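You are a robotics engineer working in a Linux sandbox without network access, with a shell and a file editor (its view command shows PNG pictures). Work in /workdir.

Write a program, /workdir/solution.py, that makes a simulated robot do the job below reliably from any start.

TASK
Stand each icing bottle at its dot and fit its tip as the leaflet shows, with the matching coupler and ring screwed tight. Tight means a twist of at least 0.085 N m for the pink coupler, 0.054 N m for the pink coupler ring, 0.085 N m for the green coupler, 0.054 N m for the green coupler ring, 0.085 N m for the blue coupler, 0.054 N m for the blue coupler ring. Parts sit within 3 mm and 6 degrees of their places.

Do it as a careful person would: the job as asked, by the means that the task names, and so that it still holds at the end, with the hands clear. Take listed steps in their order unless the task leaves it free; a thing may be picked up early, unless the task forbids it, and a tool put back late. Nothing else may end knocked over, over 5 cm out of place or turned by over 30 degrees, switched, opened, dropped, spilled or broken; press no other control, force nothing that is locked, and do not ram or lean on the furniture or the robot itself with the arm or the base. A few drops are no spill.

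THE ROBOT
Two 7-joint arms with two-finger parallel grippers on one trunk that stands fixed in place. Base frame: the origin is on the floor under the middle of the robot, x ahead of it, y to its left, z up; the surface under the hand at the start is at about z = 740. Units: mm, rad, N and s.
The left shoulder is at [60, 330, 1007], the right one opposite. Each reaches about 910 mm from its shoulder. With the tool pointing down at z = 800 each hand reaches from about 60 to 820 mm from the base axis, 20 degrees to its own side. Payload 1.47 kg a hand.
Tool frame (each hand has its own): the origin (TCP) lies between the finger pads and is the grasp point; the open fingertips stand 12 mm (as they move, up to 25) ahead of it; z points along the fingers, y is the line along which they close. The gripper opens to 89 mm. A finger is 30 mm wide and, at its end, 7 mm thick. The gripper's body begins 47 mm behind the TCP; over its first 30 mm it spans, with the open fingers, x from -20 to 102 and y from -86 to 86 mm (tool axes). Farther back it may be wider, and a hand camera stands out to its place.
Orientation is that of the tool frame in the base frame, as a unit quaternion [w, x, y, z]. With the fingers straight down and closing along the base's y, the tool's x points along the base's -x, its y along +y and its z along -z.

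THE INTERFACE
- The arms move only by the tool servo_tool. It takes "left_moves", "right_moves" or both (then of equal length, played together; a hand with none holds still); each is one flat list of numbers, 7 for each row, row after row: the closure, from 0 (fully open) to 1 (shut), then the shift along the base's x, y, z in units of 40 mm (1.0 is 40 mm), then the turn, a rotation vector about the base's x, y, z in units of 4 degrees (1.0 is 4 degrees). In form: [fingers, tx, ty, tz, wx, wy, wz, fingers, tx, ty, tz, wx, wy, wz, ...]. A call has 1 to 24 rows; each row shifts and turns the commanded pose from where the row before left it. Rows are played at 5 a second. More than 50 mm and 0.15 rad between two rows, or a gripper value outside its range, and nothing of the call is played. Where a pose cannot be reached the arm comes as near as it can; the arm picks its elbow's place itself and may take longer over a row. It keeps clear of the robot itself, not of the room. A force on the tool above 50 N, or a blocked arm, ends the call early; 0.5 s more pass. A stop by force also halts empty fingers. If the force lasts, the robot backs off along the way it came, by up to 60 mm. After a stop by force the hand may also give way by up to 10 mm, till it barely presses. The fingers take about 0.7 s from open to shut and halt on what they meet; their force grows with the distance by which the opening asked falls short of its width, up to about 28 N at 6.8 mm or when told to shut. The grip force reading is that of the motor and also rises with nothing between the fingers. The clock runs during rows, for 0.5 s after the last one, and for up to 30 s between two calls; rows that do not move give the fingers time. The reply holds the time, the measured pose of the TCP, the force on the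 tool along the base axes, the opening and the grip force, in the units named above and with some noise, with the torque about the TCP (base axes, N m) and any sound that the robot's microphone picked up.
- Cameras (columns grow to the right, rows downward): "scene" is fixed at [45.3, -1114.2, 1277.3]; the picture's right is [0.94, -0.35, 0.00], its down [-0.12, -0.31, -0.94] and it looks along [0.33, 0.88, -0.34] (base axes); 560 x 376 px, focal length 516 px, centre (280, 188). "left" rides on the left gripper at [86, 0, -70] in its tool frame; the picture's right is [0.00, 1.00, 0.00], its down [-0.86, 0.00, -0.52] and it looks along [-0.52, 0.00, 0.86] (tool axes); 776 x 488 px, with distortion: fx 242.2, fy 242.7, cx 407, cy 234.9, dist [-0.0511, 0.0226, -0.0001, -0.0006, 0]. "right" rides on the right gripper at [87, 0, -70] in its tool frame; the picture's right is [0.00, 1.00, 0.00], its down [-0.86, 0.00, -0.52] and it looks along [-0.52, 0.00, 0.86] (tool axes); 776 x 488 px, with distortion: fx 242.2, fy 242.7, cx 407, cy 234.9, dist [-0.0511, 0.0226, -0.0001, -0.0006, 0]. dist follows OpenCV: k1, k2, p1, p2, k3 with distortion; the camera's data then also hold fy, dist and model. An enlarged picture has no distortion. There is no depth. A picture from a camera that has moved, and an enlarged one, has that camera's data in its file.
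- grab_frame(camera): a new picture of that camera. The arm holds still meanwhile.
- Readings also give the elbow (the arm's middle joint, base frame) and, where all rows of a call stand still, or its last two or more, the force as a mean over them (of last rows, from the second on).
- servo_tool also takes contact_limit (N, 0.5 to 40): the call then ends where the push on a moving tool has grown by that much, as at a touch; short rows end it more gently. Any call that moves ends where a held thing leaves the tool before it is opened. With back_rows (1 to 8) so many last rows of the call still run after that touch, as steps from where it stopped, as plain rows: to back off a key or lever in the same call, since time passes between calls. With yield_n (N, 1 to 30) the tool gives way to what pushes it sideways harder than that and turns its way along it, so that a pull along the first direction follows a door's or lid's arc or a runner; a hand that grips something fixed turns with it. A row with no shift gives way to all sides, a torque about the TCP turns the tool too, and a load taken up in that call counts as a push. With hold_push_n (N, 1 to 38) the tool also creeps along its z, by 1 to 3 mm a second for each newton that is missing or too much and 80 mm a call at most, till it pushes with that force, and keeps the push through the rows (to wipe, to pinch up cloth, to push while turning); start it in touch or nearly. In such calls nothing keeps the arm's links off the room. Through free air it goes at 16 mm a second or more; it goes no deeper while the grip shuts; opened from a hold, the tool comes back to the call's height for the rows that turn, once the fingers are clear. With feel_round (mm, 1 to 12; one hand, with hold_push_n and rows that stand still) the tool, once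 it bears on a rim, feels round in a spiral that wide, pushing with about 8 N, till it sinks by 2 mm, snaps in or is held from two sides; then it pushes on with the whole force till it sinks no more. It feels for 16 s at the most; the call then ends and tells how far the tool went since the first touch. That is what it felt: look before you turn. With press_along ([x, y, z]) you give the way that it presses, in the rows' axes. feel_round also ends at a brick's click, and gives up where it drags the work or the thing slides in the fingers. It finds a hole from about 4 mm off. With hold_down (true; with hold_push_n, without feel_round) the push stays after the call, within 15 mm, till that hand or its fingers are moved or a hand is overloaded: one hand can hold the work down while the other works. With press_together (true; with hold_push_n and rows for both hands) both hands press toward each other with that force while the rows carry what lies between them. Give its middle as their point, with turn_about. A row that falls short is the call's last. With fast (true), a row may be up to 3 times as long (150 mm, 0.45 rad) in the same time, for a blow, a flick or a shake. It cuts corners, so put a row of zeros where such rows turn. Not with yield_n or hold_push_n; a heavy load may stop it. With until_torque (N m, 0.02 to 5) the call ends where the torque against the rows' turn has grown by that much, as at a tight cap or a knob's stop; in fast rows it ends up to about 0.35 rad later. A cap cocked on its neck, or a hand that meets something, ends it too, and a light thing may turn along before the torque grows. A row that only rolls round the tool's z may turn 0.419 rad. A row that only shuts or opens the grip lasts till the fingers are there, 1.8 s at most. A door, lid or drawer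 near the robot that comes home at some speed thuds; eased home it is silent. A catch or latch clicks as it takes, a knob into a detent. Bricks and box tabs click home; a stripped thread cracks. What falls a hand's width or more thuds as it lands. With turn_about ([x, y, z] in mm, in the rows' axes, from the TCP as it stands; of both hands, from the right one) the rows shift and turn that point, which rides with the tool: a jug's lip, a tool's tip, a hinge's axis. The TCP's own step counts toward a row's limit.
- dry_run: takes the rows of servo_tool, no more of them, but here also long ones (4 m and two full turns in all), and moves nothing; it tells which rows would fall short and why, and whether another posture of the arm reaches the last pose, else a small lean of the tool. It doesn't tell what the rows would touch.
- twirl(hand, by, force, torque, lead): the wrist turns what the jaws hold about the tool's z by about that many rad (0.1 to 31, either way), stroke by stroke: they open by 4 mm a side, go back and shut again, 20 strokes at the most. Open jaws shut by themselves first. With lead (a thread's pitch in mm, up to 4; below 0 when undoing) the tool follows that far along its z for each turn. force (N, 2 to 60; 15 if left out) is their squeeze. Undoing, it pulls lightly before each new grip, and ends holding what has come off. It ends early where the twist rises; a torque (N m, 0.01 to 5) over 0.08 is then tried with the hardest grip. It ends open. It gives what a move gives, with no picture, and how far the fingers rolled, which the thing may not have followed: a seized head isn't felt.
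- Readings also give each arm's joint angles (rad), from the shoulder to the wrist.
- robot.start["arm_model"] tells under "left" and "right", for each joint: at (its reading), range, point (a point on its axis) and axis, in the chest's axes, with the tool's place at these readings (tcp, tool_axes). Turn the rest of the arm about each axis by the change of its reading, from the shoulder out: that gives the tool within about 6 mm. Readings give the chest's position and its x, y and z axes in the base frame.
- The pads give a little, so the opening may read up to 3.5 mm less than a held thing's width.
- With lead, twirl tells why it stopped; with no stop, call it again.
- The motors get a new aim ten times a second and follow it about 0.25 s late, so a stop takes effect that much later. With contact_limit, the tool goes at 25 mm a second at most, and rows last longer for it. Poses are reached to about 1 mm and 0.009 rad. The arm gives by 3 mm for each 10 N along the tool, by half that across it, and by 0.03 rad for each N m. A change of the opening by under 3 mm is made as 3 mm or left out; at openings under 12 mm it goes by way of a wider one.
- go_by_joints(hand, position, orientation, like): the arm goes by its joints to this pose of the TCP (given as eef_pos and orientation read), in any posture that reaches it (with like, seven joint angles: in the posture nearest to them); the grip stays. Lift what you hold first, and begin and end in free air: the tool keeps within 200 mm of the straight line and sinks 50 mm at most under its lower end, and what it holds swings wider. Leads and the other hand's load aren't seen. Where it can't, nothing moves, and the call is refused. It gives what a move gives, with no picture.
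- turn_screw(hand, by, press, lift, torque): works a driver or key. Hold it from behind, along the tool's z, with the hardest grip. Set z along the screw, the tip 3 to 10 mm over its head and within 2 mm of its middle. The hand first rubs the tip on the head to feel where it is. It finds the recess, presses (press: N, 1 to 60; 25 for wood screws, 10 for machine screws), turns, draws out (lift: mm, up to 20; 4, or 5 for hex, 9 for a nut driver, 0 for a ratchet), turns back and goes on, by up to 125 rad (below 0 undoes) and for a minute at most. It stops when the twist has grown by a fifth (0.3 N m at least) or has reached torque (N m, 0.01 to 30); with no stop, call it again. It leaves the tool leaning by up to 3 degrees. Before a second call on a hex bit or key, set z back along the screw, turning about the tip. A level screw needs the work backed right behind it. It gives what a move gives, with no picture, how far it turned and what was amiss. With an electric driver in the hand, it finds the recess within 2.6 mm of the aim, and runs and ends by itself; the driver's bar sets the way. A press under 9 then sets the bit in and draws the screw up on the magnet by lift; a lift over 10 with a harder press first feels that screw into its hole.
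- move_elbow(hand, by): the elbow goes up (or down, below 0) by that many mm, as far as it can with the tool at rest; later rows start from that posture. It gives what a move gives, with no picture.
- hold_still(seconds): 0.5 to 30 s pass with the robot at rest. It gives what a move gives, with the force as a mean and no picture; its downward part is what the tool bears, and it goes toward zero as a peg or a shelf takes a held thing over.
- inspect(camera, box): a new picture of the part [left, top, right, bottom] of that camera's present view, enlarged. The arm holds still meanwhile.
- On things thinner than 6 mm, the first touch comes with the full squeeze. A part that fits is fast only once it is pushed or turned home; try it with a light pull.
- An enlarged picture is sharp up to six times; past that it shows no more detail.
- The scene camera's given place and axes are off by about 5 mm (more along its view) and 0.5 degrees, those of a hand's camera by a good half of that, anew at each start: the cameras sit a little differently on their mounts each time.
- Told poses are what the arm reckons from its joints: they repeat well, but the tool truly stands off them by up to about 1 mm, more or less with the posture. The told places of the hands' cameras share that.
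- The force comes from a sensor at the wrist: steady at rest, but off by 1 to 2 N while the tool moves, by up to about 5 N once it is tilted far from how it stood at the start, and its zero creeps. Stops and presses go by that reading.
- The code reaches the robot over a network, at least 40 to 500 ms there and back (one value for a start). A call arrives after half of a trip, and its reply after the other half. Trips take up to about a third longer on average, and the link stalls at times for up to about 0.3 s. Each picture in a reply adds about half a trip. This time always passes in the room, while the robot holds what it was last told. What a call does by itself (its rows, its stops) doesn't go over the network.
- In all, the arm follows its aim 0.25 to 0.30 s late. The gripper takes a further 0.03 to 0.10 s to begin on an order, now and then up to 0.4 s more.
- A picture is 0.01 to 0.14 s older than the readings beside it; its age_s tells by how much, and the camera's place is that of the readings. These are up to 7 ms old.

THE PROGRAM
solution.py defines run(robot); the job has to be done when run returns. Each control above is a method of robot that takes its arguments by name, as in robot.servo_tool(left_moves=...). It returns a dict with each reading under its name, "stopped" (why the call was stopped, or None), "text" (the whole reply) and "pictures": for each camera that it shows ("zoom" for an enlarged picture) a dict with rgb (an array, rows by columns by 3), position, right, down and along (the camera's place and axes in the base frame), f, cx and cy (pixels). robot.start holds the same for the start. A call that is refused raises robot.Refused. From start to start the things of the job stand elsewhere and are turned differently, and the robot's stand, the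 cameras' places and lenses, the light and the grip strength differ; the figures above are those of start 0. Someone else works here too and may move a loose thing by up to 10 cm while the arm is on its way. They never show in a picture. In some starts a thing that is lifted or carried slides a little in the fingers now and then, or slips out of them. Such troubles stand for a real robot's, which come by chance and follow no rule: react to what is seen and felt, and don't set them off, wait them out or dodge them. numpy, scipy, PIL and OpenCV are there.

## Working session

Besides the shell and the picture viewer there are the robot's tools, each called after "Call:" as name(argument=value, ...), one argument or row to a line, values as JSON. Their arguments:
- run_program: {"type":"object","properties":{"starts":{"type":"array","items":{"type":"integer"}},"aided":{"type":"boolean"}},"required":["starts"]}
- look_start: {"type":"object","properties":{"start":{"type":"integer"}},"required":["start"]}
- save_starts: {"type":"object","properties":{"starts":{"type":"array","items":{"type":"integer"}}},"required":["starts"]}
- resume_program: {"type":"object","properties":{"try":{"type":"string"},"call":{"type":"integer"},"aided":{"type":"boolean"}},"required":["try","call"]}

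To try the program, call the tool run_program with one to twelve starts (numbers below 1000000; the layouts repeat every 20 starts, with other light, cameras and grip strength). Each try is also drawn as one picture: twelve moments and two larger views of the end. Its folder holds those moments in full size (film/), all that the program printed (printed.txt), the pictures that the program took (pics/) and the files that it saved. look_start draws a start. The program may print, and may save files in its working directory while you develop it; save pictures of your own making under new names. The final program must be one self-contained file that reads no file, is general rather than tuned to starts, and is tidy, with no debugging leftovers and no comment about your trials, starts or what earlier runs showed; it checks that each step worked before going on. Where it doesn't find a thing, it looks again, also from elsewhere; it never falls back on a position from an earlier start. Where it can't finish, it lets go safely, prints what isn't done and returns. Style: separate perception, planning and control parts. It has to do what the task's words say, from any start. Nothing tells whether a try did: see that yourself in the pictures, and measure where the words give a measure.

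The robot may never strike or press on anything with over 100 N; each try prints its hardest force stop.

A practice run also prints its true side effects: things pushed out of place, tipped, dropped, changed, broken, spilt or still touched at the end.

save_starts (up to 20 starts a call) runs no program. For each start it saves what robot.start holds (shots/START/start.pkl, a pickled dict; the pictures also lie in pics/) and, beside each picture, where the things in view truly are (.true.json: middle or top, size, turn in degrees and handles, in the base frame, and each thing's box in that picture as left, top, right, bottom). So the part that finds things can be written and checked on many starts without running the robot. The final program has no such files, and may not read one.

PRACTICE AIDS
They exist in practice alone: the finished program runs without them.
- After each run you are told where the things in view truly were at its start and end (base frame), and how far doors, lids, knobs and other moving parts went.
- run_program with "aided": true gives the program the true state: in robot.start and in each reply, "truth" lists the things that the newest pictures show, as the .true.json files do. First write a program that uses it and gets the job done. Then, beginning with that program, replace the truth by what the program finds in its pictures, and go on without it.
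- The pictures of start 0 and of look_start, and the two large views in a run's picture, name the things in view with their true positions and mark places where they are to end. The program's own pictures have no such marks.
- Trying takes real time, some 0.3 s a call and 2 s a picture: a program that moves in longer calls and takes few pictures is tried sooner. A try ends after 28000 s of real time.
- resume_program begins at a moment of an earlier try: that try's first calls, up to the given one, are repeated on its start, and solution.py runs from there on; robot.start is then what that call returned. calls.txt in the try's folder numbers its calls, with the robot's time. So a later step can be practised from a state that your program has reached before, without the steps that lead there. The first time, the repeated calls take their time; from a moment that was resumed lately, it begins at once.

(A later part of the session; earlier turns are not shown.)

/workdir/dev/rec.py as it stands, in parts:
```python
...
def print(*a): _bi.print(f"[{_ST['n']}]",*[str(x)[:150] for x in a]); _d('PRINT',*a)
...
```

```bash
cd /workdir; cat src/50_control.py; cat src/20_models.py
```

```text
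# ======================================================================================
# Control: one arm with its gripper and its camera
# ======================================================================================

class Arm:
    def __init__(self, robot, side):
        self.robot, self.side, self.reading = robot, side, robot.start
        self.linkage = Linkage(robot.start["arm_model"][side], robot.start["chest position"])
        self.reach = Reach(self.linkage.points[0])
        self.camera = Camera(robot.start["pictures"][side], self.pose)
        self.opening = self.width   # asked of the fingers
        self.hold = None            # the pose of the held part in the tool frame
        self.taken_at = None        # the stance in which it was taken
        self._adopt_pose()

    def _read(self, name):
        return self.reading[f"{self.side}_{name}"]

    @property
    def pose(self):
        w, x, y, z = self._read("orientation")
        return Pose(self._read("eef_pos"), Rotation.from_quat([x, y, z, w]).as_matrix())

    @property
    def width(self):
        return self._read("width")

    @property
    def weight(self):
        return -self._read("wrist_force")[2]

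    @property
    def loaded(self):
        return self.opening == 0 and self.width > 6

    @property
    def upright(self):
        return abs(self.stance.tilt) < 0.15

    @property
    def angles(self):
        return np.array(self._read("joint angles"))

    @property
    def wound(self):
        """Whether the two swivels of the shoulder have drifted against each other toward their stops."""
        return max(abs(self.angles[[0, 2]])) > 2.2

    def _adopt_pose(self):
        """Take the measured pose as the one that further rows start from."""
        self._aim = pose = self.pose
        rolled = self.reach.outward(pose.origin) + self.angles[6] * (1 if self.side == "left" else -1)
        heading = rolled + wrapped(bearing(pose.axes[:, 1]) + math.pi / 2 - rolled)
        forward = pose.axes[:, 2] @ [math.cos(heading), math.sin(heading), 0]
        self.stance = Stance(pose.origin, heading, math.atan2(forward, -pose.axes[2, 2]))

    def _rows(self, stances, turn_limit):
        """The rows that lead through the stances, and the pose in which they end."""
        closure, rows, aim = float(np.clip(1 - self.opening / FULL_OPENING, 0, 1)), [], self._aim
        for stance in stances:
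            turn = rotation_vector(stance.pose.axes @ aim.axes.T)
            turn *= turn_limit / max(np.linalg.norm(turn), turn_limit)
            rows += [closure, *map(float, (stance.point - aim.origin) / 40), *map(float, np.degrees(turn) / 4)]
            aim = Pose(stance.point, rotation(turn) @ aim.axes)
        return {f"{self.side}_moves": rows}, aim

    def _command(self, control, **arguments):
        try:
            self.reading = getattr(self.robot, control)(**arguments)
        except self.robot.Refused as refusal:
            raise Trouble(f"{control} was refused: {refusal}") from refusal

    def _play(self, stances, **options):
        """Play one row for each stance; returns why the robot stopped early, or None."""
        for first in range(0, len(stances), 24):
            batch = stances[first:first + 24]
            rows, aim = self._rows(batch, 0.145)
            self._command("servo_tool", **rows, **options)
            self.stance, self._aim = batch[-1], aim
            if self.reading["stopped"] or np.linalg.norm(self.pose.origin - self.stance.point) > 8:
                self._adopt_pose()
                return self.reading["stopped"] or "the arm fell short"
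        return None

    def steps(self, goals, shift, turn):
        legs = zip([self.stance, *goals], goals)
        return [stance for start, goal in legs for stance in start.steps_to(goal, shift, turn)]

    def can_follow(self, goals):
        rows, _ = self._rows(self.steps(goals, 300, 1.5)[:24], math.pi)
        try:
            return "every row is in reach" in self.robot.dry_run(**rows)["text"]
        except self.robot.Refused:
            return False

    def follow(self, goals):
        """Move through the stances in straight lines, pausing at each."""
        stances, last = [], self.stance
        for goal in goals:
            if np.linalg.norm(goal.point - last.point) > 0.01 or (goal.heading, goal.tilt) != (last.heading, last.tilt):
                stances += last.steps_to(goal, 36, 0.13) + [goal]
            last = goal
        stopped = self._play(stances + [last]) if stances else None
        if stopped:
            raise Trouble(stopped)

    def settle(self, stance, spot=(0, 0, 0)):
        """Go to the stance and take out the remaining error at a spot of the tool frame."""
        self.follow([stance])
        for _ in range(3):
            error = stance.pose.outward(spot) - self.pose.outward(spot)
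            if np.abs(error).max() < 0.4:
                break
            self.follow([self.stance.shifted(0.7 * error)])

    def lower(self, depth, force, step):
        """Sink by `depth` in steps of this size; returns whether a touch of that force ended it."""
        goal = self.stance.shifted(-UP * depth)
        stopped = self._play(self.stance.steps_to(goal, step, 1) + [goal], contact_limit=force)
        if stopped and "changed by as much as was asked" not in stopped:
            raise Trouble(stopped)
        return bool(stopped)

    def wipe(self, goal, force):
        """Move to the goal while pressing down with this force."""
        self._play(self.stance.steps_to(goal, 5, 1), hold_push_n=force)
        self._adopt_pose()

    def set_opening(self, opening):
        if abs(opening - self.opening) > 0.5:
            self.opening = opening
            self._play([self.stance])

    def regrip(self):
        """Let shutting fingers come to rest; returns whether they have met anything."""
        self._play([self.stance] * 4)
        return self.loaded

    def holds(self, part):
        """Whether the fingers are closed across the part's middle."""
        return self.loaded and abs(self.width - part.kind.width) < 4

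    def twirl(self, angle, pitch, torque):
        """Screw what is between the fingers; returns whether the torque was met."""
        self._command("twirl", hand=self.side, by=angle, force=15, torque=torque, lead=math.copysign(pitch, angle))
        self.opening = self.width
        self._adopt_pose()
        return "rose to the torque" in (self.reading["stopped"] or "")

    def strained(self, goals, room):
        return self.linkage.strain(self.angles, self.steps(goals, 25, 0.15), room) > 0

    def _take_posture(self, angles):
        """With the hand where it is, bring the joints near these angles."""
        try:
            self._command("go_by_joints", hand=self.side, position=self._read("eef_pos"),
                          orientation=self._read("orientation"), like=angles.tolist())
        except Trouble:
            self._command("move_elbow", hand=self.side, by=150)
        self._adopt_pose()

    def unwind(self):
        """Turn the shoulder's swivels back; with an upright upper arm this hardly moves the hand."""
        self._command("move_elbow", hand=self.side, by=150)
        self._take_posture(self.angles * [0, 0, 0, 1, 0, 1, 0])

    def swing_elbow(self, goals, room):
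        """With the hand at rest, swing the elbow so that it will not be strained on the way to the goals."""
        posture = self.linkage.eased(self.angles, self.steps(goals, 25, 0.15), room)
        if np.any(posture != self.angles):
            self._take_posture(posture)

    def follow_in_stages(self, goals, room):
        """Move through free air in stages, with a swing of the elbow before those that need one."""
        stops = self.steps(goals, 150, 0.7)
        while stops:
            self.swing_elbow(stops[:1], room)
            shorter = self.steps(stops[:1], 55, 0.25)
            if len(shorter) > 1 and self.strained(stops[:1], room):
                stops[:1] = shorter
            else:
                self.follow([stops.pop(0)])

    def look(self, points=None):
        """A view from the hand's camera, enlarged round the points if there are any."""
        if points is None:
            picture = self.robot.grab_frame(camera=self.side)["pictures"][self.side]
        else:
            box = self.camera.box_around(self.pose, points)
            picture = self.robot.inspect(camera=self.side, box=box)["pictures"]["zoom"]
        return View(picture, self.camera, self.pose.origin, self.width)

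# ======================================================================================
# Models of the parts, the stand and the hand
# ======================================================================================

def outline_of(corners, spacing):
    """Middles and spans of short pieces along a closed polygon."""
    middles, spans = [], []
    for start, end in zip(corners, np.roll(corners, -1, 0)):
        count = math.ceil(np.linalg.norm(end - start) / spacing)
        middles += [start + (end - start) * (i + 0.5) / count for i in range(count)]
        spans += [(end - start) / count] * count
    return np.array(middles), np.array(spans)


class Solid:
    """A body made by sweeping a profile round its own z axis; z = 0 is its foot.

    A profile row is (height, half width, corner radius, edge, paint). A corner radius of None
    makes the section round. The edge at that row is SHARP (always seen), SMOOTH (seen as an
    outline) or RAGGED (of no use), and `paint` is the look of the surface up to the next row.
    The rows run up the outside and then down the bore. `lying` gives the leans (degrees) at which
    the body can lie on a table, `period` the turn after which it looks the same again, and `crown`
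    a closed line of points along a toothed rim.
    """
    RAGGED, SMOOTH, SHARP = range(3)
    GLIMPSE = 0.15   # a view that shows less of the paint tells nothing

    def __init__(self, rows, lying, period=0.0, crown=None):
        self.lying, self.period = np.radians(lying), period
        self._crown = np.zeros((2, 0, 3)) if crown is None else outline_of(crown, 1.0)
        rows = [(z, half, half if corner is None else corner, edge, paint) for z, half, corner, edge, paint in rows]
        self.height = max(row[0] for row in rows)
        self.radius = max(row[1] for row in rows)
        self.square = any(row[1] != row[2] for row in rows)
        top = next(i for i, row in enumerate(rows) if row[0] == self.height)
        self._outside = np.array([row[:3] for row in rows[:top + 1]], float).T
        self._bore = np.array([row[:2] for row in rows[:top:-1]], float).T
        self._build_mesh(self._divided(rows, self.height / 20 + 1.5))

    def _divided(self, rows, longest):
        divided = []
        for row, following in zip(rows, rows[1:] + rows[:1]):
            start, end = np.array(row[:3], float), np.array(following[:3], float)
            count = math.ceil(np.linalg.norm((end - start)[:2]) / longest) if row[4] else 1
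            divided += [(*(start + (end - start) * i / count), self.SMOOTH if i else row[3], row[4])
                        for i in range(count)]
        return divided

    def _section(self):
        """Corner offsets and outward directions of the vertices of one section."""
        if not self.square:
            angles = np.arange(48) * math.pi / 24
            return np.zeros((48, 2)), np.column_stack([np.cos(angles), np.sin(angles)])
        quarter = [(1 + 1j, np.exp(1j * a)) for a in np.linspace(0, math.pi / 2, 9)]
        quarter += [(x + 1j, 1j) for x in np.linspace(1, -1, 10)[1:-1]]
        whole = np.concatenate([np.array(quarter) * 1j ** k for k in range(4)])
        return [np.column_stack([column.real, column.imag]) for column in whole.T]

    def _build_mesh(self, rows):
        z, half, corner, edge, paint = (np.array(column) for column in zip(*rows))
        offsets, directions = self._section()
        flat = (half - corner + 1e-3)[:, None, None] * offsets + corner[:, None, None] * directions
        here = np.dstack([flat, np.repeat(z[:, None], len(offsets), 1)])
        beside, above = np.roll(here, -1, 1), np.roll(here, -1, 0)
        across = np.roll(beside, -1, 0)
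        self._middles = ((here + beside + above + across) / 4).reshape(-1, 3)
        self._areas = np.cross(across - here, above - beside).reshape(-1, 3) / 2
        self._paints = np.repeat(paint, len(offsets))
        faces = np.arange(len(self._middles)).reshape(here.shape[:2])
        self._edge_middles = np.concatenate([here + beside, here + above]).reshape(-1, 3) / 2
        self._edge_spans = np.concatenate([beside - here, above - here]).reshape(-1, 3)
        self._edge_faces = np.array([np.tile(faces.ravel(), 2),
                                     np.concatenate([np.roll(faces, 1, 0), np.roll(faces, 1, 1)]).ravel()])
        self._edge_kinds = np.concatenate([np.repeat(edge, len(offsets)),
                                           np.where(self._paints == "", self.RAGGED, self.SMOOTH)])
        self._edge_kinds[np.abs(self._edge_spans).sum(1) < 0.05] = self.RAGGED
        self.skin = here[:int(np.argmax(z)) + 1, ::3].reshape(-1, 3)

    def contains(self, points):
        z = points[..., 2]
        half, corner = (np.interp(z, self._outside[0], row) for row in self._outside[1:])
        beyond = np.maximum(np.abs(points[..., :2]) - (half - corner)[..., None], 0)
        within = np.hypot(beyond[..., 0], beyond[..., 1]) < corner - 0.15
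        filled = np.hypot(points[..., 0], points[..., 1]) > np.interp(z, *self._bore) + 0.1
        return within & filled & (z > 0.1) & (z < self.height - 0.1)

    def hides(self, points, eye):
        """Which of the points, given in the body's frame, the body hides from the eye."""
        middle, size = UP * self.height / 2, math.hypot(self.radius, self.height / 2) + 2
        rays = unit(eye - points)
        nearest = np.sum((middle - points) * rays, axis=1)
        near = np.linalg.norm(points + rays * nearest[:, None] - middle, axis=1) < size
        first, last = np.maximum(nearest[near] - size, 0.5), np.maximum(nearest[near] + size, 0.5)
        depths = first[:, None] + (last - first)[:, None] * np.linspace(0, 1, 28) ** 1.6
        hidden = np.zeros(len(points), bool)
        hidden[near] = self.contains(points[near, None] + rays[near, None] * depths[..., None]).any(1)
        return hidden

    def _facing(self, eye):
        return np.sum(unit(eye - self._middles) * self._areas, axis=1)

    def edges(self, eye):
        """Middles and spans of the outline and of the sharp edges that face the eye."""
        front = (self._facing(eye) > 0)[self._edge_faces]
        outline = (front[0] != front[1]) & (self._edge_kinds != self.RAGGED)
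        shown = outline | (front[0] & (self._edge_kinds == self.SHARP))
        return np.concatenate([[self._edge_middles[shown], self._edge_spans[shown]], self._crown], axis=1)

    def spins(self, step):
        """Turns about its own axis, `step` degrees apart, that make it look different."""
        return np.arange(0, self.period + 1e-3 - math.radians(step), math.radians(step)) if self.period else [0.0]

    def faces(self, eye, up):
        """Points and paints spread evenly over the painted surface that faces the eye.

        Steel has a look of its own only where it mirrors what is above the table.
        """
        rays, normals = unit(eye - self._middles), unit(self._areas)
        skyward = 2 * np.sum(rays * normals, axis=1) * (normals @ up) - rays @ up > 0.1
        painted = (self._paints != "") & ((self._paints != "steel") | skyward)
        total = np.cumsum(np.maximum(self._facing(eye), 0) * painted)
        chosen = np.searchsorted(total, (np.arange(1, 121) * 0.618034) % 1 * total[-1])
        return self._middles[chosen], self._paints[chosen]


BOTTLE_FILL = 65.3


def bottle_solid(paint):
    sharp, smooth, ragged = Solid.SHARP, Solid.SMOOTH, Solid.RAGGED
    return Solid([(0, 19.3, 5.6, smooth, paint), (2.7, 22, 8.3, smooth, paint), (BOTTLE_FILL, 22, 8.3, sharp, "white"),
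                  (72.5, 22, 8.3, smooth, "white"), (74.6, 21, 8.3, smooth, "white"), (80, 13.5, None, smooth, "white"),
                  (92, 13.5, None, smooth, "white"), (94, 12.7, None, sharp, "white"), (94, 11, None, sharp, ""),
                  (81, 11, None, ragged, paint), (80.9, 0, None, ragged, ""), (0, 0, None, ragged, "")],
                 lying=(90, 180), period=math.pi / 2)


def coupler_solid(paint):
    sharp, smooth, ragged = Solid.SHARP, Solid.SMOOTH, Solid.RAGGED
    return Solid([(0, 17.7, None, smooth, paint), (14.8, 17.7, None, smooth, paint), (16, 17.1, None, smooth, paint),
                  (16.01, 9.8, None, ragged, paint), (25, 9.7, None, smooth, paint), (25.01, 7.4, None, ragged, paint),
                  (35, 5.8, None, sharp, paint), (35, 4.4, None, sharp, ""), (13, 4.4, None, ragged, ""),
                  (12.9, 13.7, None, ragged, ""), (0, 13.7, None, sharp, paint)], lying=(90, 122, 180))


def ring_solid(paint):
    sharp, smooth, ragged = Solid.SHARP, Solid.SMOOTH, Solid.RAGGED
    return Solid([(0, 14.2, None, smooth, paint), (1, 14.8, None, smooth, paint), (11.8, 14.8, None, smooth, paint),
                  (13, 14.2, None, sharp, paint), (13, 9.6, None, sharp, ""), (10, 9.6, None, ragged, ""),
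                  (9.9, 12.2, None, ragged, ""), (0, 12.2, None, sharp, paint)], lying=(90, 180))


def tip_solid(paint):
    sharp, smooth, ragged = Solid.SHARP, Solid.SMOOTH, Solid.RAGGED
    skirt = [(0, 10.5, None, smooth, paint), (1.2, 10.5, None, sharp, paint),
             (1.21, 9.15, None, sharp, paint), (11, 9.15, None, smooth, paint)]
    bore = [(25, 0, None, ragged, ""), (2, 0, None, ragged, ""), (0, 8.6, None, sharp, paint)]
    if paint == "steel":
        return Solid([*skirt, (34, 2.8, None, sharp, paint), (34, 2.2, None, sharp, ""), *bore], lying=(105.5,))
    angles = np.arange(48) * math.pi / 24
    if paint == "gold":   # the star has six teeth, the leaf two points
        period, top, z = math.pi / 3, 5.3, 34 - 48 / math.pi * np.abs(wrapped(angles, math.pi / 3))
    else:
        period, top, z = math.pi, 4.6, 34 - 9 * np.abs(np.sin(angles))
    radius, notch = np.interp(z, [11, 34], [8.95, top - 0.2]), np.interp(26, [11, 34], [9.15, top])
    return Solid([*skirt, (26, notch, None, ragged, ""), (34, top, None, ragged, ""), (34, top, None, ragged, ""),
                  (25.1, notch, None, ragged, ""), *bore], lying=(100.5, 180), period=period,
                 crown=np.column_stack([radius * np.cos(angles), radius * np.sin(angles), z]))


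@dataclass(frozen=True)
class Kind:
    """What the job needs to know about one kind of part."""
    solid: object       # makes its Solid from a paint
    seat: float         # height of its foot above the pocket's floor when it is home
    entry: float        # the same when it rests loose on its thread
    approach: float     # height above the pocket's floor of what it has to pass first
    width: float        # between the fingers
    grips: tuple        # heights on the part at which the fingers close, as it stands and as it lies
    rights: float = 0   # the lean (degrees) from which it drops back onto its foot, if it does
    touch: float = 3.0  # N with which it is set down
    pitch: float = 0.0  # of its thread
    twist: float = 0.0  # N m with which it is tightened


KINDS = {
    "bottle": Kind(bottle_solid, seat=0, entry=0, approach=30, width=44, grips=(51, 49), rights=14, touch=8),
    "coupler": Kind(coupler_solid, seat=82, entry=90, approach=94, width=36, grips=(9, 8), rights=32,
                    touch=4, pitch=4, twist=0.2),
    "tip": Kind(tip_solid, seat=107, entry=107, approach=117, width=18, grips=(9, 11)),
    "ring": Kind(ring_solid, seat=99, entry=105, approach=141, width=30, grips=(8, 6), rights=45,
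                 pitch=3, twist=0.14),
}


class Part:
    """One loose part, with where it was last seen."""

    def __init__(self, step, colour):
        self.step, self.colour, self.kind = step, colour, KINDS[step]
        self.paint = LEAFLET_TIPS[colour] if step == "tip" else colour
        self.name = f"{self.paint} {step}"
        self.solid = self.kind.solid(self.paint)
        self.pose = None       # where it was last seen
        self.lost = False      # it has to be looked for again
        self.askew = False     # it was found in none of its resting poses, but propped up or on an edge
        self.mounted = False   # on its place in the stand, though perhaps not tight yet
        self.done = False
        self.attempts = 0
        self.misses = []       # the grasps that have failed since it was last moved
        self.balks = []        # the stances in which it did not get onto its place

    @property
    def middle(self):
        return self.pose.outward(UP * self.solid.height / 2)

    @property
    def skin(self):
        return self.pose.outward(self.solid.skin)

    @property
    def stands(self):
        return self.pose.lean < 0.5

    @property
    def lies(self):
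        return 0.5 < self.pose.lean < 2.6

    @property
    def grip(self):
        return self.kind.grips[not self.stands]

    def resting(self, place, yaw, lean=0.0):
        """Its pose with its middle over `place`, a point of the surface that it rests on."""
        axes = rotation([0, 0, yaw]) @ rotation([0, lean, 0])
        middle = axes[:, 2] * self.solid.height / 2
        return Pose(place - np.array([middle[0], middle[1], np.min(self.solid.skin @ axes[2])]), axes)


class StandBody:
    """The block with three square pockets in a row and a coloured dot beside each."""
    HALF = np.array([130.0, 50.0])
    TOP, RIM, FLOOR, PITCH = 36.0, 34.8, 6.0, 85.0
    POCKET_Y, POCKET_HALF, DOT_Y, DOT_RADIUS = 10.0, 22.6, -33.0, 9.0
    GLIMPSE = 0.0   # its edges tell even where all dots are hidden

    def __init__(self, colours):
        self.places = dict(zip(colours, (-self.PITCH, 0.0, self.PITCH)))
        square = np.array([[1, 1, 0], [-1, 1, 0], [-1, -1, 0], [1, -1, 0]])
        circle = np.array([[math.cos(a), math.sin(a), 0] for a in np.arange(24) * math.pi / 12])
        shapes = [square * [*self.HALF, 0] + UP * self.RIM]
        for x in self.places.values():
            shapes += [square * self.POCKET_HALF + [x, self.POCKET_Y, self.RIM],
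                       circle * self.DOT_RADIUS + [x, self.DOT_Y, self.TOP]]
        self._edges = [np.concatenate(column) for column in zip(*(outline_of(shape, 6) for shape in shapes))]
        self._dots = np.concatenate([circle[::3] * 5 + [x, self.DOT_Y, self.TOP] for x in self.places.values()])
        self._paints = np.repeat(list(self.places), 8)
        self.skin = np.array([[x, y, z] for x in np.linspace(-130, 130, 27) for y in np.linspace(-50, 50, 11)
                              for z in (0, 18, 36) if z == 36 or abs(x) == 130 or abs(y) == 50], float)

    def pocket(self, colour):
        return np.array([self.places[colour], self.POCKET_Y, self.FLOOR])

    def hides(self, points, eye):
        share = (self.TOP - points[:, 2:]) / (eye[2] - points[:, 2:])
        x, y = (points + (eye - points) * share)[:, :2].T
        on_block = (np.abs(x) < self.HALF[0]) & (np.abs(y) < self.HALF[1])
        in_pocket = np.maximum(np.abs(wrapped(x, self.PITCH)), np.abs(y - self.POCKET_Y)) < self.POCKET_HALF
        return (points[:, 2] < self.RIM - 1) & on_block & ~in_pocket

    def edges(self, eye):
        return self._edges

    def faces(self, eye, up):
        return self._dots, self._paints


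def fingertip_reach(width):
    """How far the fingertips stand ahead of the TCP; they swing on 55 mm links."""
    return math.sqrt(55 ** 2 - (width / 2 - 9) ** 2) - 30.04


def hand_boxes(width):
    """The hand as boxes (low corner, high corner) in the tool frame."""
    tip, inner = fingertip_reach(width), width / 2
    finger = [((-16, inner, tip - 12), (16, inner + 7, tip)),
              ((-16, inner, tip - 32), (16, inner + 13, tip - 12)),
              ((-16, inner, tip - 50), (16, inner + 30, tip - 32)),
              ((-16, inner + 4, tip - 75), (16, inner + 42, tip - 50))]
    mirrored = [((lo[0], -hi[1], lo[2]), (hi[0], -lo[1], hi[2])) for lo, hi in finger]
    body = [((-20, -60, -77), (36, 60, -47)), ((-38, -62, -150), (38, 62, -77)),
            ((-62, -18, -135), (-38, 18, -90)), ((-48, -48, -300), (48, 48, -150))]
    camera = [((66, -22, -108), (118, 22, -56)), ((38, -22, -140), (100, 22, -100))]
    return np.array(finger + mirrored + body + camera, float)
```

```bash
cd /workdir; cat dev/rec.py; cat dev/story.sh; cat dev/t42.py; cat dev/t21.py; ls runs/039_start617; grep -n -i "lean\|outside\|short" runs/039_start617/calls.txt | head -40
```

```text
# ---- development recorder ----
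import pickle as _pk, time as _tm, traceback as _tb, builtins as _bi
_LOG=[]; _EP=[]; _T={}; _ST=dict(n=0,t=0.0,pics=0); _DETAIL=open('detail.txt','w')
_TN={'gold':'gold star tip','copper':'copper leaf tip','steel':'steel round tip'}
def _tname(p): return {'bottle':f'{p.colour} icing bottle','coupler':f'{p.colour} coupler','ring':f'{p.colour} coupler ring','tip':_TN.get(p.paint)}[p.step]
def _d(*a): _bi.print(f"[{_ST['n']} {_ST['t']:.0f}s]",*a,file=_DETAIL,flush=True)
def print(*a): _bi.print(f"[{_ST['n']}]",*[str(x)[:150] for x in a]); _d('PRINT',*a)
np.set_printoptions(suppress=True,precision=1,linewidth=200)
class _Rec:
    def __init__(s,robot):
        s._r=robot; s.start=robot.start; s.Refused=robot.Refused
        for t in robot.start.get('truth') or []: _T[t['name']]=t
    def __getattr__(s,name):
        def call(**k):
            try: r=getattr(s._r,name)(**k)
            except s.Refused as e:
                _LOG.append((name,k,str(e))); _d('REFUSED',name,e); raise
            _ST['n']+=1; _ST['t']=r.get('time',_ST['t'])
            for t in r.get('truth') or []: _T[t['name']]=dict(t,call=_ST['n'])
            e={a:b for a,b in r.items() if a!='pictures'}; e['pictures']={}
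            for c,p in (r.get('pictures') or {}).items():
                p['index']=_ST['pics']; _ST['pics']+=1
                e['pictures'][c]={a:b for a,b in p.items() if a!='rgb'}
            _LOG.append((name,k,e))
            if r.get('stopped') and 'as much as was asked' not in r['stopped'] and name!='twirl': _d('STOP',name,r['stopped'])
            if name=='dry_run' and 'every row is in reach' not in r['text']: _d('DRY',r['text'][:300].replace('\n',' '))
            if name=='twirl': h=k['hand']; _d('twirl',k['by'],r['fingers rolled'],r.get('strokes'),r['stopped'],r[h+'_eef_pos'],r[h+'_wrist_force'],r[h+'_torque'])
            if k.get('contact_limit') and r.get('stopped'):
                h='left' if 'left_moves' in k else 'right'; _d('touch',r[h+'_eef_pos'],r[h+'_wrist_force'])
            if name=='go_by_joints': h=k['hand']; _d('tuck',h,np.array(r[h+'_elbow']),np.round(r[h+'_joint angles'],1),np.round(k['like'],1))
            extra=[l for l in r['text'].split('\n') if 'sound' in l or 'heard' in l]
            if extra: _d('SOUND',extra)
            return r
        return call
_vi=View.__init__
def _vinit(s,picture,camera,tcp,width): _vi(s,picture,camera,tcp,width); s.index=picture.get('index'); s.width=width
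View.__init__=_vinit
def _pp(p): return (p.origin,p.axes)
def _watch(name):
    f=globals()[name]
    def g(view,part,pose,others,*a):
        m=f(view,part,pose,others,*a); t=_T.get(_tname(part)); err=''
        if t and t.get('call')==_ST['n']:
            mid=m.pose.outward(UP*part.solid.height/2); err=f"err {view.hand.axes.T@(mid-t['centre'])} tilt {t['tilt']}"
        else: t=None
        if view.focal[0]>250:
            _d(name,part.name,f'pic {view.index} e{m.edges:.2f} p{m.paint:.2f} s{m.seen:.2f} moved',view.hand.axes.T@(m.pose.origin-pose.origin),np.degrees(view.hand.axes.T@rotation_vector(m.pose.axes@pose.axes.T)),err)
        names={id(p.solid):(p.step,p.colour) for p in _ST['job'].scene.parts}
        _EP.append(dict(f=name,pic=view.index,width=view.width,side=_ST['job'].arm.side,part=(part.step,part.colour),pose=_pp(pose),others=[(names.get(id(b)),_pp(p)) for b,p in others],args=a,result=_pp(m.pose),score=(m.edges,m.paint,m.seen),truth=t,call=_ST['n']))
        return m
    globals()[name]=g
for _n in ('match_near','match_held','match_seated','match_gripped'): _watch(_n)
def _trace(name,show):
    f=getattr(Job,name)
    def g(s,*a,**k):
        _ST['job']=s; t0=_tm.process_time(); r=f(s,*a,**k); _d(name,show(s,r,*a),f'cpu {_tm.process_time()-t0:.1f}'); return r
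    setattr(Job,name,g)
def _st(s): return f'{s.point} h{math.degrees(s.heading):.0f} t{math.degrees(s.tilt):.0f}'
_trace('choose',lambda s,r,p:f'{p.name} {r.grasp.side} {_st(r.grasp.stance)} o{r.grasp.opening:.0f} true={r.grasp.true} -> {_st(r.setting)} home={bool(r.berth)} c{r.cost:.1f}')
_trace('check_stand',lambda s,r:' '.join(p.name for p in s.scene.stack_tops()))
_trace('survey',lambda s,r,a:f'wall {s.scene.wall} '+' '.join(f"{p.name}:"+('MISSING' if p.pose is None else (f"{flat_distance(p.middle,_T[_tname(p)]['centre']):.0f}" if _tname(p) in _T else 'ok')) for p in s.scene.parts))
_trace('search',lambda s,r,p:f"{p.name} {p.middle} lean {math.degrees(p.pose.lean):.0f} truth {[(_T.get(_tname(p)) or {}).get(k) for k in ('centre','tilt')]}")
_trace('advance',lambda s,r,p:f'{p.name} done={p.done}')
_run=run
def run(robot):
    try: _run(_Rec(robot))
    except Exception:
        _bi.print(_tb.format_exc()[-900:]); _d(_tb.format_exc())
    j=_ST.get('job'); _bi.print(f"calls {_ST['n']} time {_ST['t']:.0f}")
    cams={s:(_pp(a.camera.correction),a.camera.cast) for s,a in j.arms.items()}
    start={a:b for a,b in robot.start.items() if a!='pictures'}; start['pictures']={c:dict(p) for c,p in robot.start['pictures'].items()}
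    _pk.dump(dict(start=start,log=_LOG,episodes=_EP,cams=cams,colours=list(j.scene.stand.places) if j.scene.stand else None),open('log.pkl','wb'))
_uw=Arm.unwind
def _unwind(s):
    a=s.angles; _uw(s); _d('UNWIND',s.side,a,'->',s.angles)
Arm.unwind=_unwind
_dg=Job.drag
def _drag(s,p,plan): _d('DRAG',p.name,p.askew,len(p.misses)); _dg(s,p,plan)
Job.drag=_drag
#!/bin/bash
# condensed story of troubles in a run folder
for d in "$@"; do echo == $d; grep -E "PRINT|search|choose|advance|Trace" $d/detail.txt | awk '/PRINT/{f=1} f{print} /done=True/{f=0}' | awk '/choose/{c=$0;next} {if(c&&c!~/home=True/)print c; c=""; if($0!~/done=False/)print}' | sed -E "s/cpu.*//; s/ [0-9]+s\]/]/; s/ +/ /g; s/\.[0-9]//g; s/PRINT //; s/home=False //" | uniq -f1 | cut -c1-130; done
import sys; sys.path.insert(0,'/workdir/tools')
from dv import *
d=sys.argv[1]; L=pickle.load(open(d+'/log.pkl','rb')); S=L['start']; side=sys.argv[4]; a,b=int(sys.argv[2]),int(sys.argv[3])
print(np.array(S['arm_model'][side]['range']))
K=Linkage(S['arm_model'][side],S['chest position']); last=S; n=0
for name,k,e in L['log']:
    if isinstance(e,str): continue
    n+=1
    if a<=n<=b and name=='servo_tool' and side+'_moves' in k:
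        q=np.array(last[side+'_joint angles']); P=tool_pose(last,side); ys=[]
        for r in np.array(k[side+'_moves']).reshape(-1,7):
            P=Pose(P.origin+r[1:4]*40,rotation(np.radians(r[4:]*4))@P.axes); q=K._moved(q,P); ys.append(round(K._posture(q)[2]))
        print(n,P.origin,'pred',q,ys,'\n    real',np.array(e[side+'_joint angles']),e[side+'_elbow'][1],(e['stopped'] or '')[:40])
    if a<=n<=b and name=='go_by_joints': print(n,'gbj',np.array(k['like']),np.array(e[side+'_joint angles']),e[side+'_elbow'][1])
    if 'left_eef_pos' in e and name!='dry_run': last=e
import sys,pickle,numpy as np
np.set_printoptions(suppress=True,precision=2,linewidth=200)
L=pickle.load(open(sys.argv[1]+'/log.pkl','rb')); a,b,side=int(sys.argv[2]),int(sys.argv[3]),sys.argv[4]; n=0
for name,k,e in L['log']:
    if isinstance(e,str):
        if a<=n<=b: print('REFUSED',name,{x:np.array(y).reshape(-1,7)[:3] for x,y in k.items()})
        continue
    n+=1
    if a<=n<=b and side+'_eef_pos' in e and name!='dry_run' and (side+'_moves' in k or k.get('hand')==side):
        print(n,name[:6],len(k.get(side+'_moves',[]))//7,np.round(e[side+'_eef_pos']),np.array(e[side+'_joint angles']),np.round(e[side+'_elbow']),(e['stopped'] or '')[:50])
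calls.txt
detail.txt
film
film.png
log.pkl
pics
printed.txt
solution.py
```

```bash
cd /workdir; python dev/t21.py runs/039_start617 140 156 left; grep -nE "^\[(1[3-5][0-9]) " runs/039_start617/detail.txt | cut -c1-260; grep survey runs/039_start617/detail.txt | cut -c1-60
```

```text
140 servo_ 6 [576. 256. 811.] [-2.31 -0.69  2.23  1.83  0.81  1.17  0.54] [ 233.  203. 1213.] 
141 servo_ 8 [576. 255. 776.] [-2.33 -0.75  2.27  1.84  0.88  1.13  0.49] [ 245.  195. 1198.] 
142 servo_ 3 [576. 255. 773.] [-2.34 -0.76  2.27  1.84  0.88  1.12  0.49] [ 246.  195. 1196.] 
143 servo_ 3 [578. 256. 777.] [-2.34 -0.76  2.26  1.83  0.88  1.13  0.49] [ 245.  195. 1197.] 
144 servo_ 3 [578. 255. 778.] [-2.34 -0.76  2.26  1.83  0.88  1.13  0.5 ] [ 246.  195. 1197.] 
145 servo_ 3 [578. 255. 779.] [-2.33 -0.76  2.26  1.83  0.87  1.13  0.5 ] [ 245.  196. 1197.] 
146 servo_ 1 [578. 256. 779.] [-2.33 -0.76  2.26  1.83  0.88  1.13  0.5 ] [ 245.  195. 1197.] 
148 servo_ 4 [578. 256. 850.] [-2.29 -0.62  2.18  1.81  0.75  1.24  0.58] [ 221.  211. 1227.] 
149 go_by_ 0 [577. 256. 851.] [-2.63 -0.45  2.63  1.84  0.48  1.1   0.75] [ 220.  270. 1251.] 
150 servo_ 14 [566. 235. 863.] [-1.47 -1.05  1.95  2.16 -0.58  0.7   2.16] [  81.   63. 1137.] 
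151 servo_ 24 [566. 234. 817.] [-1.52 -1.11  2.03  2.14 -0.53  0.65  2.19] [  94.   55. 1116.] 
152 servo_ 13 [575. 235. 822.] [-1.54 -1.14  2.02  2.11 -0.54  0.66  2.23] [  98.   53. 1108.] stopped in row 7 (left hand): the arm was blocked 
153 servo_ 4 [575. 236. 821.] [-1.55 -1.13  2.03  2.1  -0.54  0.67  2.2 ] [ 101.   54. 1110.] 
154 servo_ 4 [574. 236. 857.] [-1.5  -1.07  1.96  2.13 -0.56  0.69  2.14] [  89.   61. 1130.] 
155 go_by_ 0 [573. 236. 858.] [-1.63 -0.87  2.12  2.1  -0.84  0.83  2.33] [ 119.   92. 1175.] 
156 servo_ 17 [580. 254. 853.] [-2.54 -0.49  2.51  1.81  0.56  1.14  0.7 ] [ 222.  256. 1246.] 
68:[130 241s] advance green bottle done=False cpu 15.5
69:[134 250s] match_near green bottle pic 45 e0.60 p0.68 s0.97 moved [0.4 0.3 0. ] [ 0.  -0.  -0.3] err [ 1.1 -0.2  0. ] tilt 90
70:[134 250s] match_near green bottle pic 45 e0.15 p0.39 s0.87 moved [ 3.1 -0.8  0. ] [ 0.  -0.  -2.5] err [ 23.9  -5.7 -24.8] tilt 90
71:[134 250s] match_near green bottle pic 45 e0.60 p0.68 s0.97 moved [ 0.   0.4 -0. ] [ 0.  -0.  -0.3] err [ 1.1 -0.2  0. ] tilt 90
72:[134 250s] match_near green bottle pic 45 e0.16 p0.39 s0.93 moved [-0.6  1.9 -0. ] [ 0.  -0.  -0.7] err [ -0.9   1.3 -25. ] tilt 90
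73:[134 250s] match_near green bottle pic 45 e0.11 p0.26 s0.89 moved [ 0.1 -0.1  0. ] [ 0.  -0.  -1.5] err [ -6.3  -5.9 -25. ] tilt 90
74:[134 250s] match_near green bottle pic 45 e0.60 p0.68 s0.97 moved [ 0.   0.3 -0. ] [ 0.  -0.  -0.3] err [ 1.1 -0.2  0. ] tilt 90
75:[134 250s] match_near green bottle pic 45 e0.20 p0.44 s0.93 moved [1.6 0.8 0. ] [-0.   0.   3.4] err [ -8.1   2.2 -25.1] tilt 90
76:[134 250s] match_near green bottle pic 45 e0.31 p0.40 s0.98 moved [1.8 0.  0. ] [ 0.  -0.  -0.3] err [-25.8  -0.   -0.2] tilt 90
77:[134 250s] match_near green bottle pic 45 e0.31 p0.40 s0.98 moved [1.8 0.1 0. ] [ 0.  -0.  -0.2] err [-25.8  -0.   -0.2] tilt 90
78:[134 250s] search green bottle [574.4 250.1 762. ] lean 90 truth [[574.0, 249.0, 762.0], 90] cpu 1.6
79:[135 250s] choose green bottle left [578.  255.5 778.8] h57 t-15 o62 true=True -> [565.2 235.7 793.5] h57 t75 home=False c18.7 cpu 0.0
80:[138 252s] match_near green bottle pic 47 e0.51 p0.85 s0.96 moved [-0.3  0.4  0.1] [-0.  -0.  -0.1] err [ 0.8  0.1 -0.2] tilt 90
81:[139 252s] choose green bottle left [578.1 255.1 778.8] h57 t-15 o62 true=True -> [565.3 235.2 793.5] h57 t75 home=False c18.7 cpu 0.0
82:[147 264s] match_gripped green bottle pic 48 e0.68 p0.70 s0.86 moved [-0.1 -0.4  0. ] [0.1 0.  0.4] err [ 0.7 -0.  -0.2] tilt 90
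83:[149 267s] tuck left [ 220.   270.1 1251.1] [-2.6 -0.4  2.6  1.8  0.5  1.1  0.8] [-2.8 -0.4  2.8  1.8  0.4  1.1  0.8]
84:[152 278s] STOP servo_tool stopped in row 7 (left hand): the arm was blocked (hand on something outside); the commanded pose is now the measured one
85:[152 278s] touch [575.0, 235.4, 821.8] [-0.9, -0.8, -2.8]
86:[152 278s] PRINT green bottle: stopped in row 7 (left hand): the arm was blocked (hand on something outside); the commanded pose is now the measured one
87:[155 282s] tuck left [ 118.9   92.1 1175.1] [-1.6 -0.9  2.1  2.1 -0.8  0.8  2.3] [-1.7 -0.8  2.2  2.1 -0.9  0.9  2.4]
[26 41s] survey wall 480.0 pink bottle:1 green bottle:1 blue
```

```bash
cd /workdir; sed -i 's/K._posture(q)\[2\]/K._elbow(q)[0]/' dev/t42.py; python dev/t42.py runs/039_start622 72 86 left;  grep -nE "^\[(7[0-9]|8[0-9]) " runs/039_start622/detail.txt | cut -c1-260; grep survey runs/039_start622/detail.txt | cut -c1-60
```

```text
[[-3.05  3.05]
 [-2.02  2.06]
 [-3.05  3.05]
 [-0.05  3.16]
 [-3.05  3.05]
 [-1.66  3.11]
 [-3.05  3.05]]
72 [ 647.91 -114.99  912.89] pred [-2.34 -0.93  2.59  1.    0.99  1.23 -1.49] [126, 128, 131, 136, 136, 133, 132, 134, 137, 142, 147, 152, 156, 160, 163, 165, 167, 167, 167, 166, 166, 165, 165, 162] 
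    real [-2.33 -0.93  2.57  1.02  1.01  1.22 -1.5 ] 159.9 
73 [ 646.7  -115.1   863.43] pred [-2.32 -0.98  2.59  1.08  1.05  1.14 -1.56] [156, 153, 153, 153] 
    real [-2.32 -0.98  2.58  1.07  1.06  1.16 -1.57] 151.9 
75 [ 646.43 -114.07  863.72] pred [-2.32 -0.98  2.58  1.07  1.05  1.16 -1.57] [153, 153, 153] 
    real [-2.32 -0.98  2.58  1.07  1.06  1.16 -1.57] 153.1 
76 [ 646.9 -114.4  846.1] pred [-2.32 -1.    2.59  1.08  1.07  1.13 -1.59] [150, 150, 150] 
    real [-2.33 -0.99  2.62  1.08  1.04  1.12 -1.58] 152.1 
77 [ 648.01 -114.22  845.83] pred [-2.34 -1.    2.62  1.07  1.04  1.12 -1.58] [153, 153, 153] 
    real [-2.34 -1.    2.62  1.07  1.04  1.12 -1.58] 153.0 
78 [ 648.31 -113.98  845.71] pred [-2.34 -1.    2.62  1.07  1.04  1.12 -1.58] [153, 153, 153] 
    real [-2.34 -1.    2.62  1.07  1.04  1.12 -1.58] 152.9 
79 [ 648.6 -114.1  818. ] pred [-2.34 -1.04  2.64  1.08  1.07  1.09 -1.61] [153, 152, 152, 151, 151, 151, 150, 150] 
    real [-2.34 -1.04  2.63  1.07  1.07  1.09 -1.61] 148.8 
80 [ 648.8  -114.5   807.76] pred [-2.34 -1.06  2.63  1.07  1.08  1.08 -1.62] [149, 149, 149, 149, 149, 149, 149, 149] 
    real [-2.34 -1.05  2.63  1.07  1.08  1.09 -1.61] 149.2 
81 [ 649.  -114.1  811.9] pred [-2.34 -1.05  2.63  1.07  1.08  1.09 -1.61] [149] 
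    real [-2.34 -1.05  2.63  1.07  1.08  1.08 -1.61] 149.0 
82 [ 648.9  -114.    885.63] pred [-2.34 -0.96  2.59  1.04  1.03  1.19 -1.53] [151, 154, 157, 157, 157] 
    real [-2.33 -0.97  2.57  1.04  1.04  1.19 -1.54] 156.0 
85 [ 431.73  126.46 1040.69] pred [-1.41  0.43  2.11  2.02 -0.37  1.37  0.32] [153, 156, 164, 176, 191, 212, 239, 279, 306, 400, 419, 419, 419] 
    real [-1.49  0.28  2.13  2.03 -0.26  1.22  0.14] 382.0 stopped in row 12 (left hand): the arm w
86 gbj [-2.24  0.15  2.79  2.04 -0.05  1.19 -0.03] [-2.08  0.16  2.64  2.04 -0.08  1.19 -0.  ] 344.0
19:[71 115s] match_gripped green bottle pic 19 e0.62 p0.66 s0.87 moved [0.  1.1 0. ] [ 0.1  0.  -0.2] err [-1.   0.  -0.6] tilt 0
20:[74 123s] match_held green bottle pic 20 e0.57 p0.68 s0.86 moved [-0.1 -0.   0.1] [ 0.  -0.1 -0. ] err [-0.3  0.1 -0.4] tilt 0
21:[83 136s] match_seated green bottle pic 21 e0.66 p0.95 s0.96 moved [-0.  -0.1  0.2] [-0.  -0.   0.1] err [-0.7  0.1 -0.2] tilt 0
22:[83 136s] advance green bottle done=True cpu 0.9
23:[84 136s] choose blue bottle left [701.1  99.7 807.8] h-56 t15 o62 true=True -> [654.8 -34.  813.8] h-94 t15 home=True c15.1 cpu 0.0
24:[85 140s] STOP servo_tool stopped in row 12 (left hand): the arm was blocked (forearm on something outside); the commanded pose is now the measured one
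25:[85 140s] PRINT blue bottle: stopped in row 12 (left hand): the arm was blocked (forearm on something outside); the commanded pose is now the measured one
26:[86 142s] tuck left [  81.1  344.  1303.9] [-2.1  0.2  2.6  2.  -0.1  1.2 -0. ] [-2.2  0.1  2.8  2.  -0.1  1.2 -0. ]
27:[89 146s] tuck left [ 189.  209. 1246.] [-2.3 -0.5  2.9  1.4  0.1  1.3  0.5] [-2.5 -0.5  3.1  1.4  0.   1.3  0.5]
[31 46s] survey wall 480.0 pink bottle:1 green bottle:2 blue
```

```bash
cd /workdir; grep -nE "^\[(8[0-9]|9[0-9]|10[0-5]) " runs/039_start623/detail.txt | cut -c1-260; grep survey runs/039_start623/detail.txt | cut -c1-60; python dev/t21.py runs/039_start623 85 100 left; python dev/t21.py runs/039_start623 85 100 right
```

```text
22:[87 168s] match_gripped blue bottle pic 24 e0.64 p0.68 s0.91 moved [-0.3  0.5 -0. ] [-0.   0.   0.5] err [-0.9 -0.5  0. ] tilt 0
23:[89 173s] match_held blue bottle pic 25 e0.68 p0.85 s0.91 moved [0.1 0.1 0.2] [ 0.   0.3 -0. ] err [-0.7  0.2  0.3] tilt 0
24:[94 183s] touch [549.3, -188.4, 819.2] [-0.1, 0.1, 0.3]
25:[95 186s] PRINT blue bottle: the arm fell short
26:[97 192s] PRINT blue bottle: the arm fell short
27:[101 204s] touch [667.7, -37.8, 812.8] [-0.8, -0.1, 0.5]
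[28 52s] survey wall 530.0 pink bottle:1 green bottle:1 blue
85 servo_ 3 [665. -37. 809.] [ 0.4   0.89  0.09  1.19 -0.07  1.07 -0.76] [ 298. -226. 1152.] 
86 servo_ 1 [666. -38. 809.] [ 0.4   0.89  0.09  1.19 -0.07  1.08 -0.77] [ 298. -226. 1151.] 
88 servo_ 16 [ 550. -186.  867.] [ 0.16  0.26  0.13  2.02 -0.04  0.87 -1.29] [ 182. -303. 1277.] 
90 servo_ 3 [ 548. -187.  868.] [ 0.16  0.25  0.13  2.03 -0.04  0.87 -1.3 ] [ 181. -304. 1278.] 
91 servo_ 3 [ 548. -187.  849.] [ 0.16  0.28  0.13  2.05 -0.05  0.82 -1.29] [ 188. -302. 1274.] 
92 servo_ 3 [ 549. -188.  849.] [ 0.16  0.28  0.13  2.05 -0.05  0.82 -1.29] [ 189. -302. 1274.] 
93 servo_ 8 [ 549. -188.  821.] [ 0.16  0.33  0.13  2.06 -0.06  0.75 -1.29] [ 202. -300. 1267.] 
94 servo_ 8 [ 549. -188.  819.] [ 0.21  0.34  0.07  2.07 -0.04  0.74 -1.3 ] [ 202. -296. 1267.] stopped in row 6 (right hand): the force on the to
95 servo_ 7 [ 550. -188.  819.] [ 0.21  0.34  0.08  2.06 -0.04  0.74 -1.3 ] [ 202. -296. 1266.] 
96 servo_ 4 [ 550. -188.  819.] [ 0.21  0.34  0.08  2.07 -0.04  0.74 -1.3 ] [ 202. -296. 1266.] 
97 servo_ 15 [666. -38. 868.] [ 0.4   0.82  0.08  1.13 -0.07  1.19 -0.77] [ 288. -228. 1169.] 
98 servo_ 4 [666. -38. 868.] [ 0.4   0.82  0.08  1.12 -0.07  1.2  -0.78] [ 289. -229. 1168.] 
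99 servo_ 3 [666. -38. 877.] [ 0.4   0.82  0.08  1.11 -0.06  1.22 -0.77] [ 288. -229. 1169.] 
100 servo_ 24 [667. -38. 829.] [ 0.4   0.86  0.08  1.17 -0.07  1.12 -0.77] [ 295. -227. 1158.] 
```

```bash
cd /workdir; cat > dev/txt.py <<'E'
import sys,pickle,numpy as np
np.set_printoptions(suppress=True,precision=2,linewidth=200)
L=pickle.load(open(sys.argv[1]+'/log.pkl','rb')); a,b=int(sys.argv[2]),int(sys.argv[3]); n=0
for name,k,e in L['log']:
    if isinstance(e,str): continue
    n+=1
    if a<=n<=b:
        kk={x:(np.array(y).reshape(-1,7).sum(0)*[0,40,40,40,4,4,4] if x.endswith('moves') else y) for x,y in k.items()}
        h='left' if 'left_moves' in k or k.get('hand')=='left' else 'right'
        print(n,name,kk)
        print('    ',[l for l in e['text'].split('\n') if not l.startswith(('left' if h=='right' else 'right','chest'))][:14])
E
python dev/txt.py runs/039_start623 93 98; sed -n 90,104p runs/039_start623/calls.txt | cut -c1-200; cat runs/039_start623/printed.txt
```

```text
93 servo_tool {'right_moves': array([  0.,   0.,   0., -28.,   0.,  -0.,   0.]), 'contact_limit': 8}
     ['time: 181.3', 'right_eef_pos: [549.0, -187.8, 821.2]', 'right_orientation: [-0.001, 0.693, 0.721, -0.001]', 'right_wrist_force: [-0.2, 0.2, -1.3]', 'right_torque: [-0.04, -0.03, 0.0]', 'right_width: 43.9', 'right_finger_force: 22.9', 'right_joint angles: [0.161, 0.333, 0.127, 2.065, -0.059, 0.752, -1.288]', 'right_elbow: [202.0, -300.1, 1266.9]', "right joints allow a turn about the tool's z of: [5.061, -2.443]"]
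94 servo_tool {'right_moves': array([  0.  ,   0.  ,   0.  , -10.12,   0.  ,  -0.  ,   0.  ]), 'contact_limit': 8}
     ['time: 183.4', 'right_eef_pos: [549.3, -188.4, 819.2]', 'right_orientation: [0.0, 0.693, 0.721, -0.001]', 'right_wrist_force: [-0.1, 0.1, 0.3]', 'right_torque: [-0.05, -0.04, -0.01]', 'right_width: 43.9', 'right_finger_force: 22.8', 'right_joint angles: [0.209, 0.335, 0.075, 2.068, -0.037, 0.742, -1.302]', 'right_elbow: [201.8, -296.2, 1267.0]', "right joints allow a turn about the tool's z of: [5.061, -2.443]", "stopped in row 6 (right hand): the force on the tool changed by as much as was asked; the commanded pose now lies on the row's line, as far along as the tool got"]
95 servo_tool {'right_moves': array([ 0.  ,  0.  ,  0.  , -8.12,  0.  , -0.08,  0.  ]), 'contact_limit': 16}
     ['time: 185.8', 'right_eef_pos: [549.6, -188.3, 819.1]', 'right_orientation: [-0.001, 0.693, 0.721, -0.001]', 'right_wrist_force: [-5.3, -2.6, 14.6]', 'right_torque: [-0.05, 0.24, 0.03]', 'right_width: 43.9', 'right_finger_force: 22.8', 'right_joint angles: [0.208, 0.339, 0.077, 2.063, -0.037, 0.744, -1.304]', 'right_elbow: [201.8, -296.1, 1265.9]', "right joints allow a turn about the tool's z of: [5.061, -2.443]"]
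96 servo_tool {'right_moves': array([ 0.  ,  0.  ,  0.  ,  0.  ,  0.01, -0.16, -0.  ])}
     ['time: 187.6', 'right_eef_pos: [549.7, -188.1, 819.0]', 'right_orientation: [0.0, 0.693, 0.721, 0.0]', 'right_wrist_force: [-5.5, -2.6, 15.8]', 'right_mean force: [-5.19, -2.52, 14.85]', 'right_torque: [0.01, 0.38, 0.06]', 'right_width: 43.9', 'right_finger_force: 22.6', 'right_joint angles: [0.209, 0.337, 0.077, 2.066, -0.038, 0.74, -1.302]', 'right_elbow: [201.8, -296.1, 1265.9]', "right joints allow a turn about the tool's z of: [5.061, -2.443]"]
97 servo_tool {'right_moves': array([  0.  , 117.24, 149.97,  57.88,  -0.  ,   0.  , -20.66])}
     ['time: 191.6', 'right_eef_pos: [666.4, -37.7, 868.3]', 'right_orientation: [0.003, 0.81, 0.587, 0.001]', 'right_wrist_force: [-0.4, 0.4, -1.3]', 'right_mean force: [-0.05, 0.51, -1.68]', 'right_torque: [-0.06, -0.06, 0.0]', 'right_width: 43.9', 'right_finger_force: 22.6', 'right_joint angles: [0.401, 0.819, 0.082, 1.133, -0.068, 1.19, -0.771]', 'right_elbow: [288.0, -227.9, 1169.0]', "right joints allow a turn about the tool's z of: [4.189, -2.443]"]
98 servo_tool {'right_moves': array([ 0.  ,  0.  ,  0.  ,  0.  ,  0.11,  0.33, -0.  ])}
     ['time: 193.3', 'right_eef_pos: [666.3, -37.9, 868.3]', 'right_orientation: [-0.001, 0.809, 0.587, -0.001]', 'right_wrist_force: [-0.4, 0.5, -1.5]', 'right_mean force: [-0.33, 0.5, -1.4]', 'right_torque: [-0.09, -0.06, 0.0]', 'right_width: 43.9', 'right_finger_force: 22.4', 'right_joint angles: [0.398, 0.824, 0.084, 1.121, -0.065, 1.203, -0.777]', 'right_elbow: [289.1, -229.0, 1168.0]', "right joints allow a turn about the tool's z of: [4.189, -2.443]"]
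90 175.7 s servo_tool
91 177.2 s servo_tool
92 178.8 s servo_tool
93 181.3 s servo_tool
94 183.4 s servo_tool
95 185.8 s servo_tool
96 187.6 s servo_tool
97 191.6 s servo_tool
98 193.3 s servo_tool
99 194.9 s servo_tool
100 200.7 s servo_tool
101 204.1 s servo_tool
102 205.5 s servo_tool
103 207.2 s servo_tool
104 211.0 s servo_tool
[95] blue bottle: the arm fell short
[97] blue bottle: the arm fell short
[375] All three bottles are fitted.
calls 375 time 1018
```

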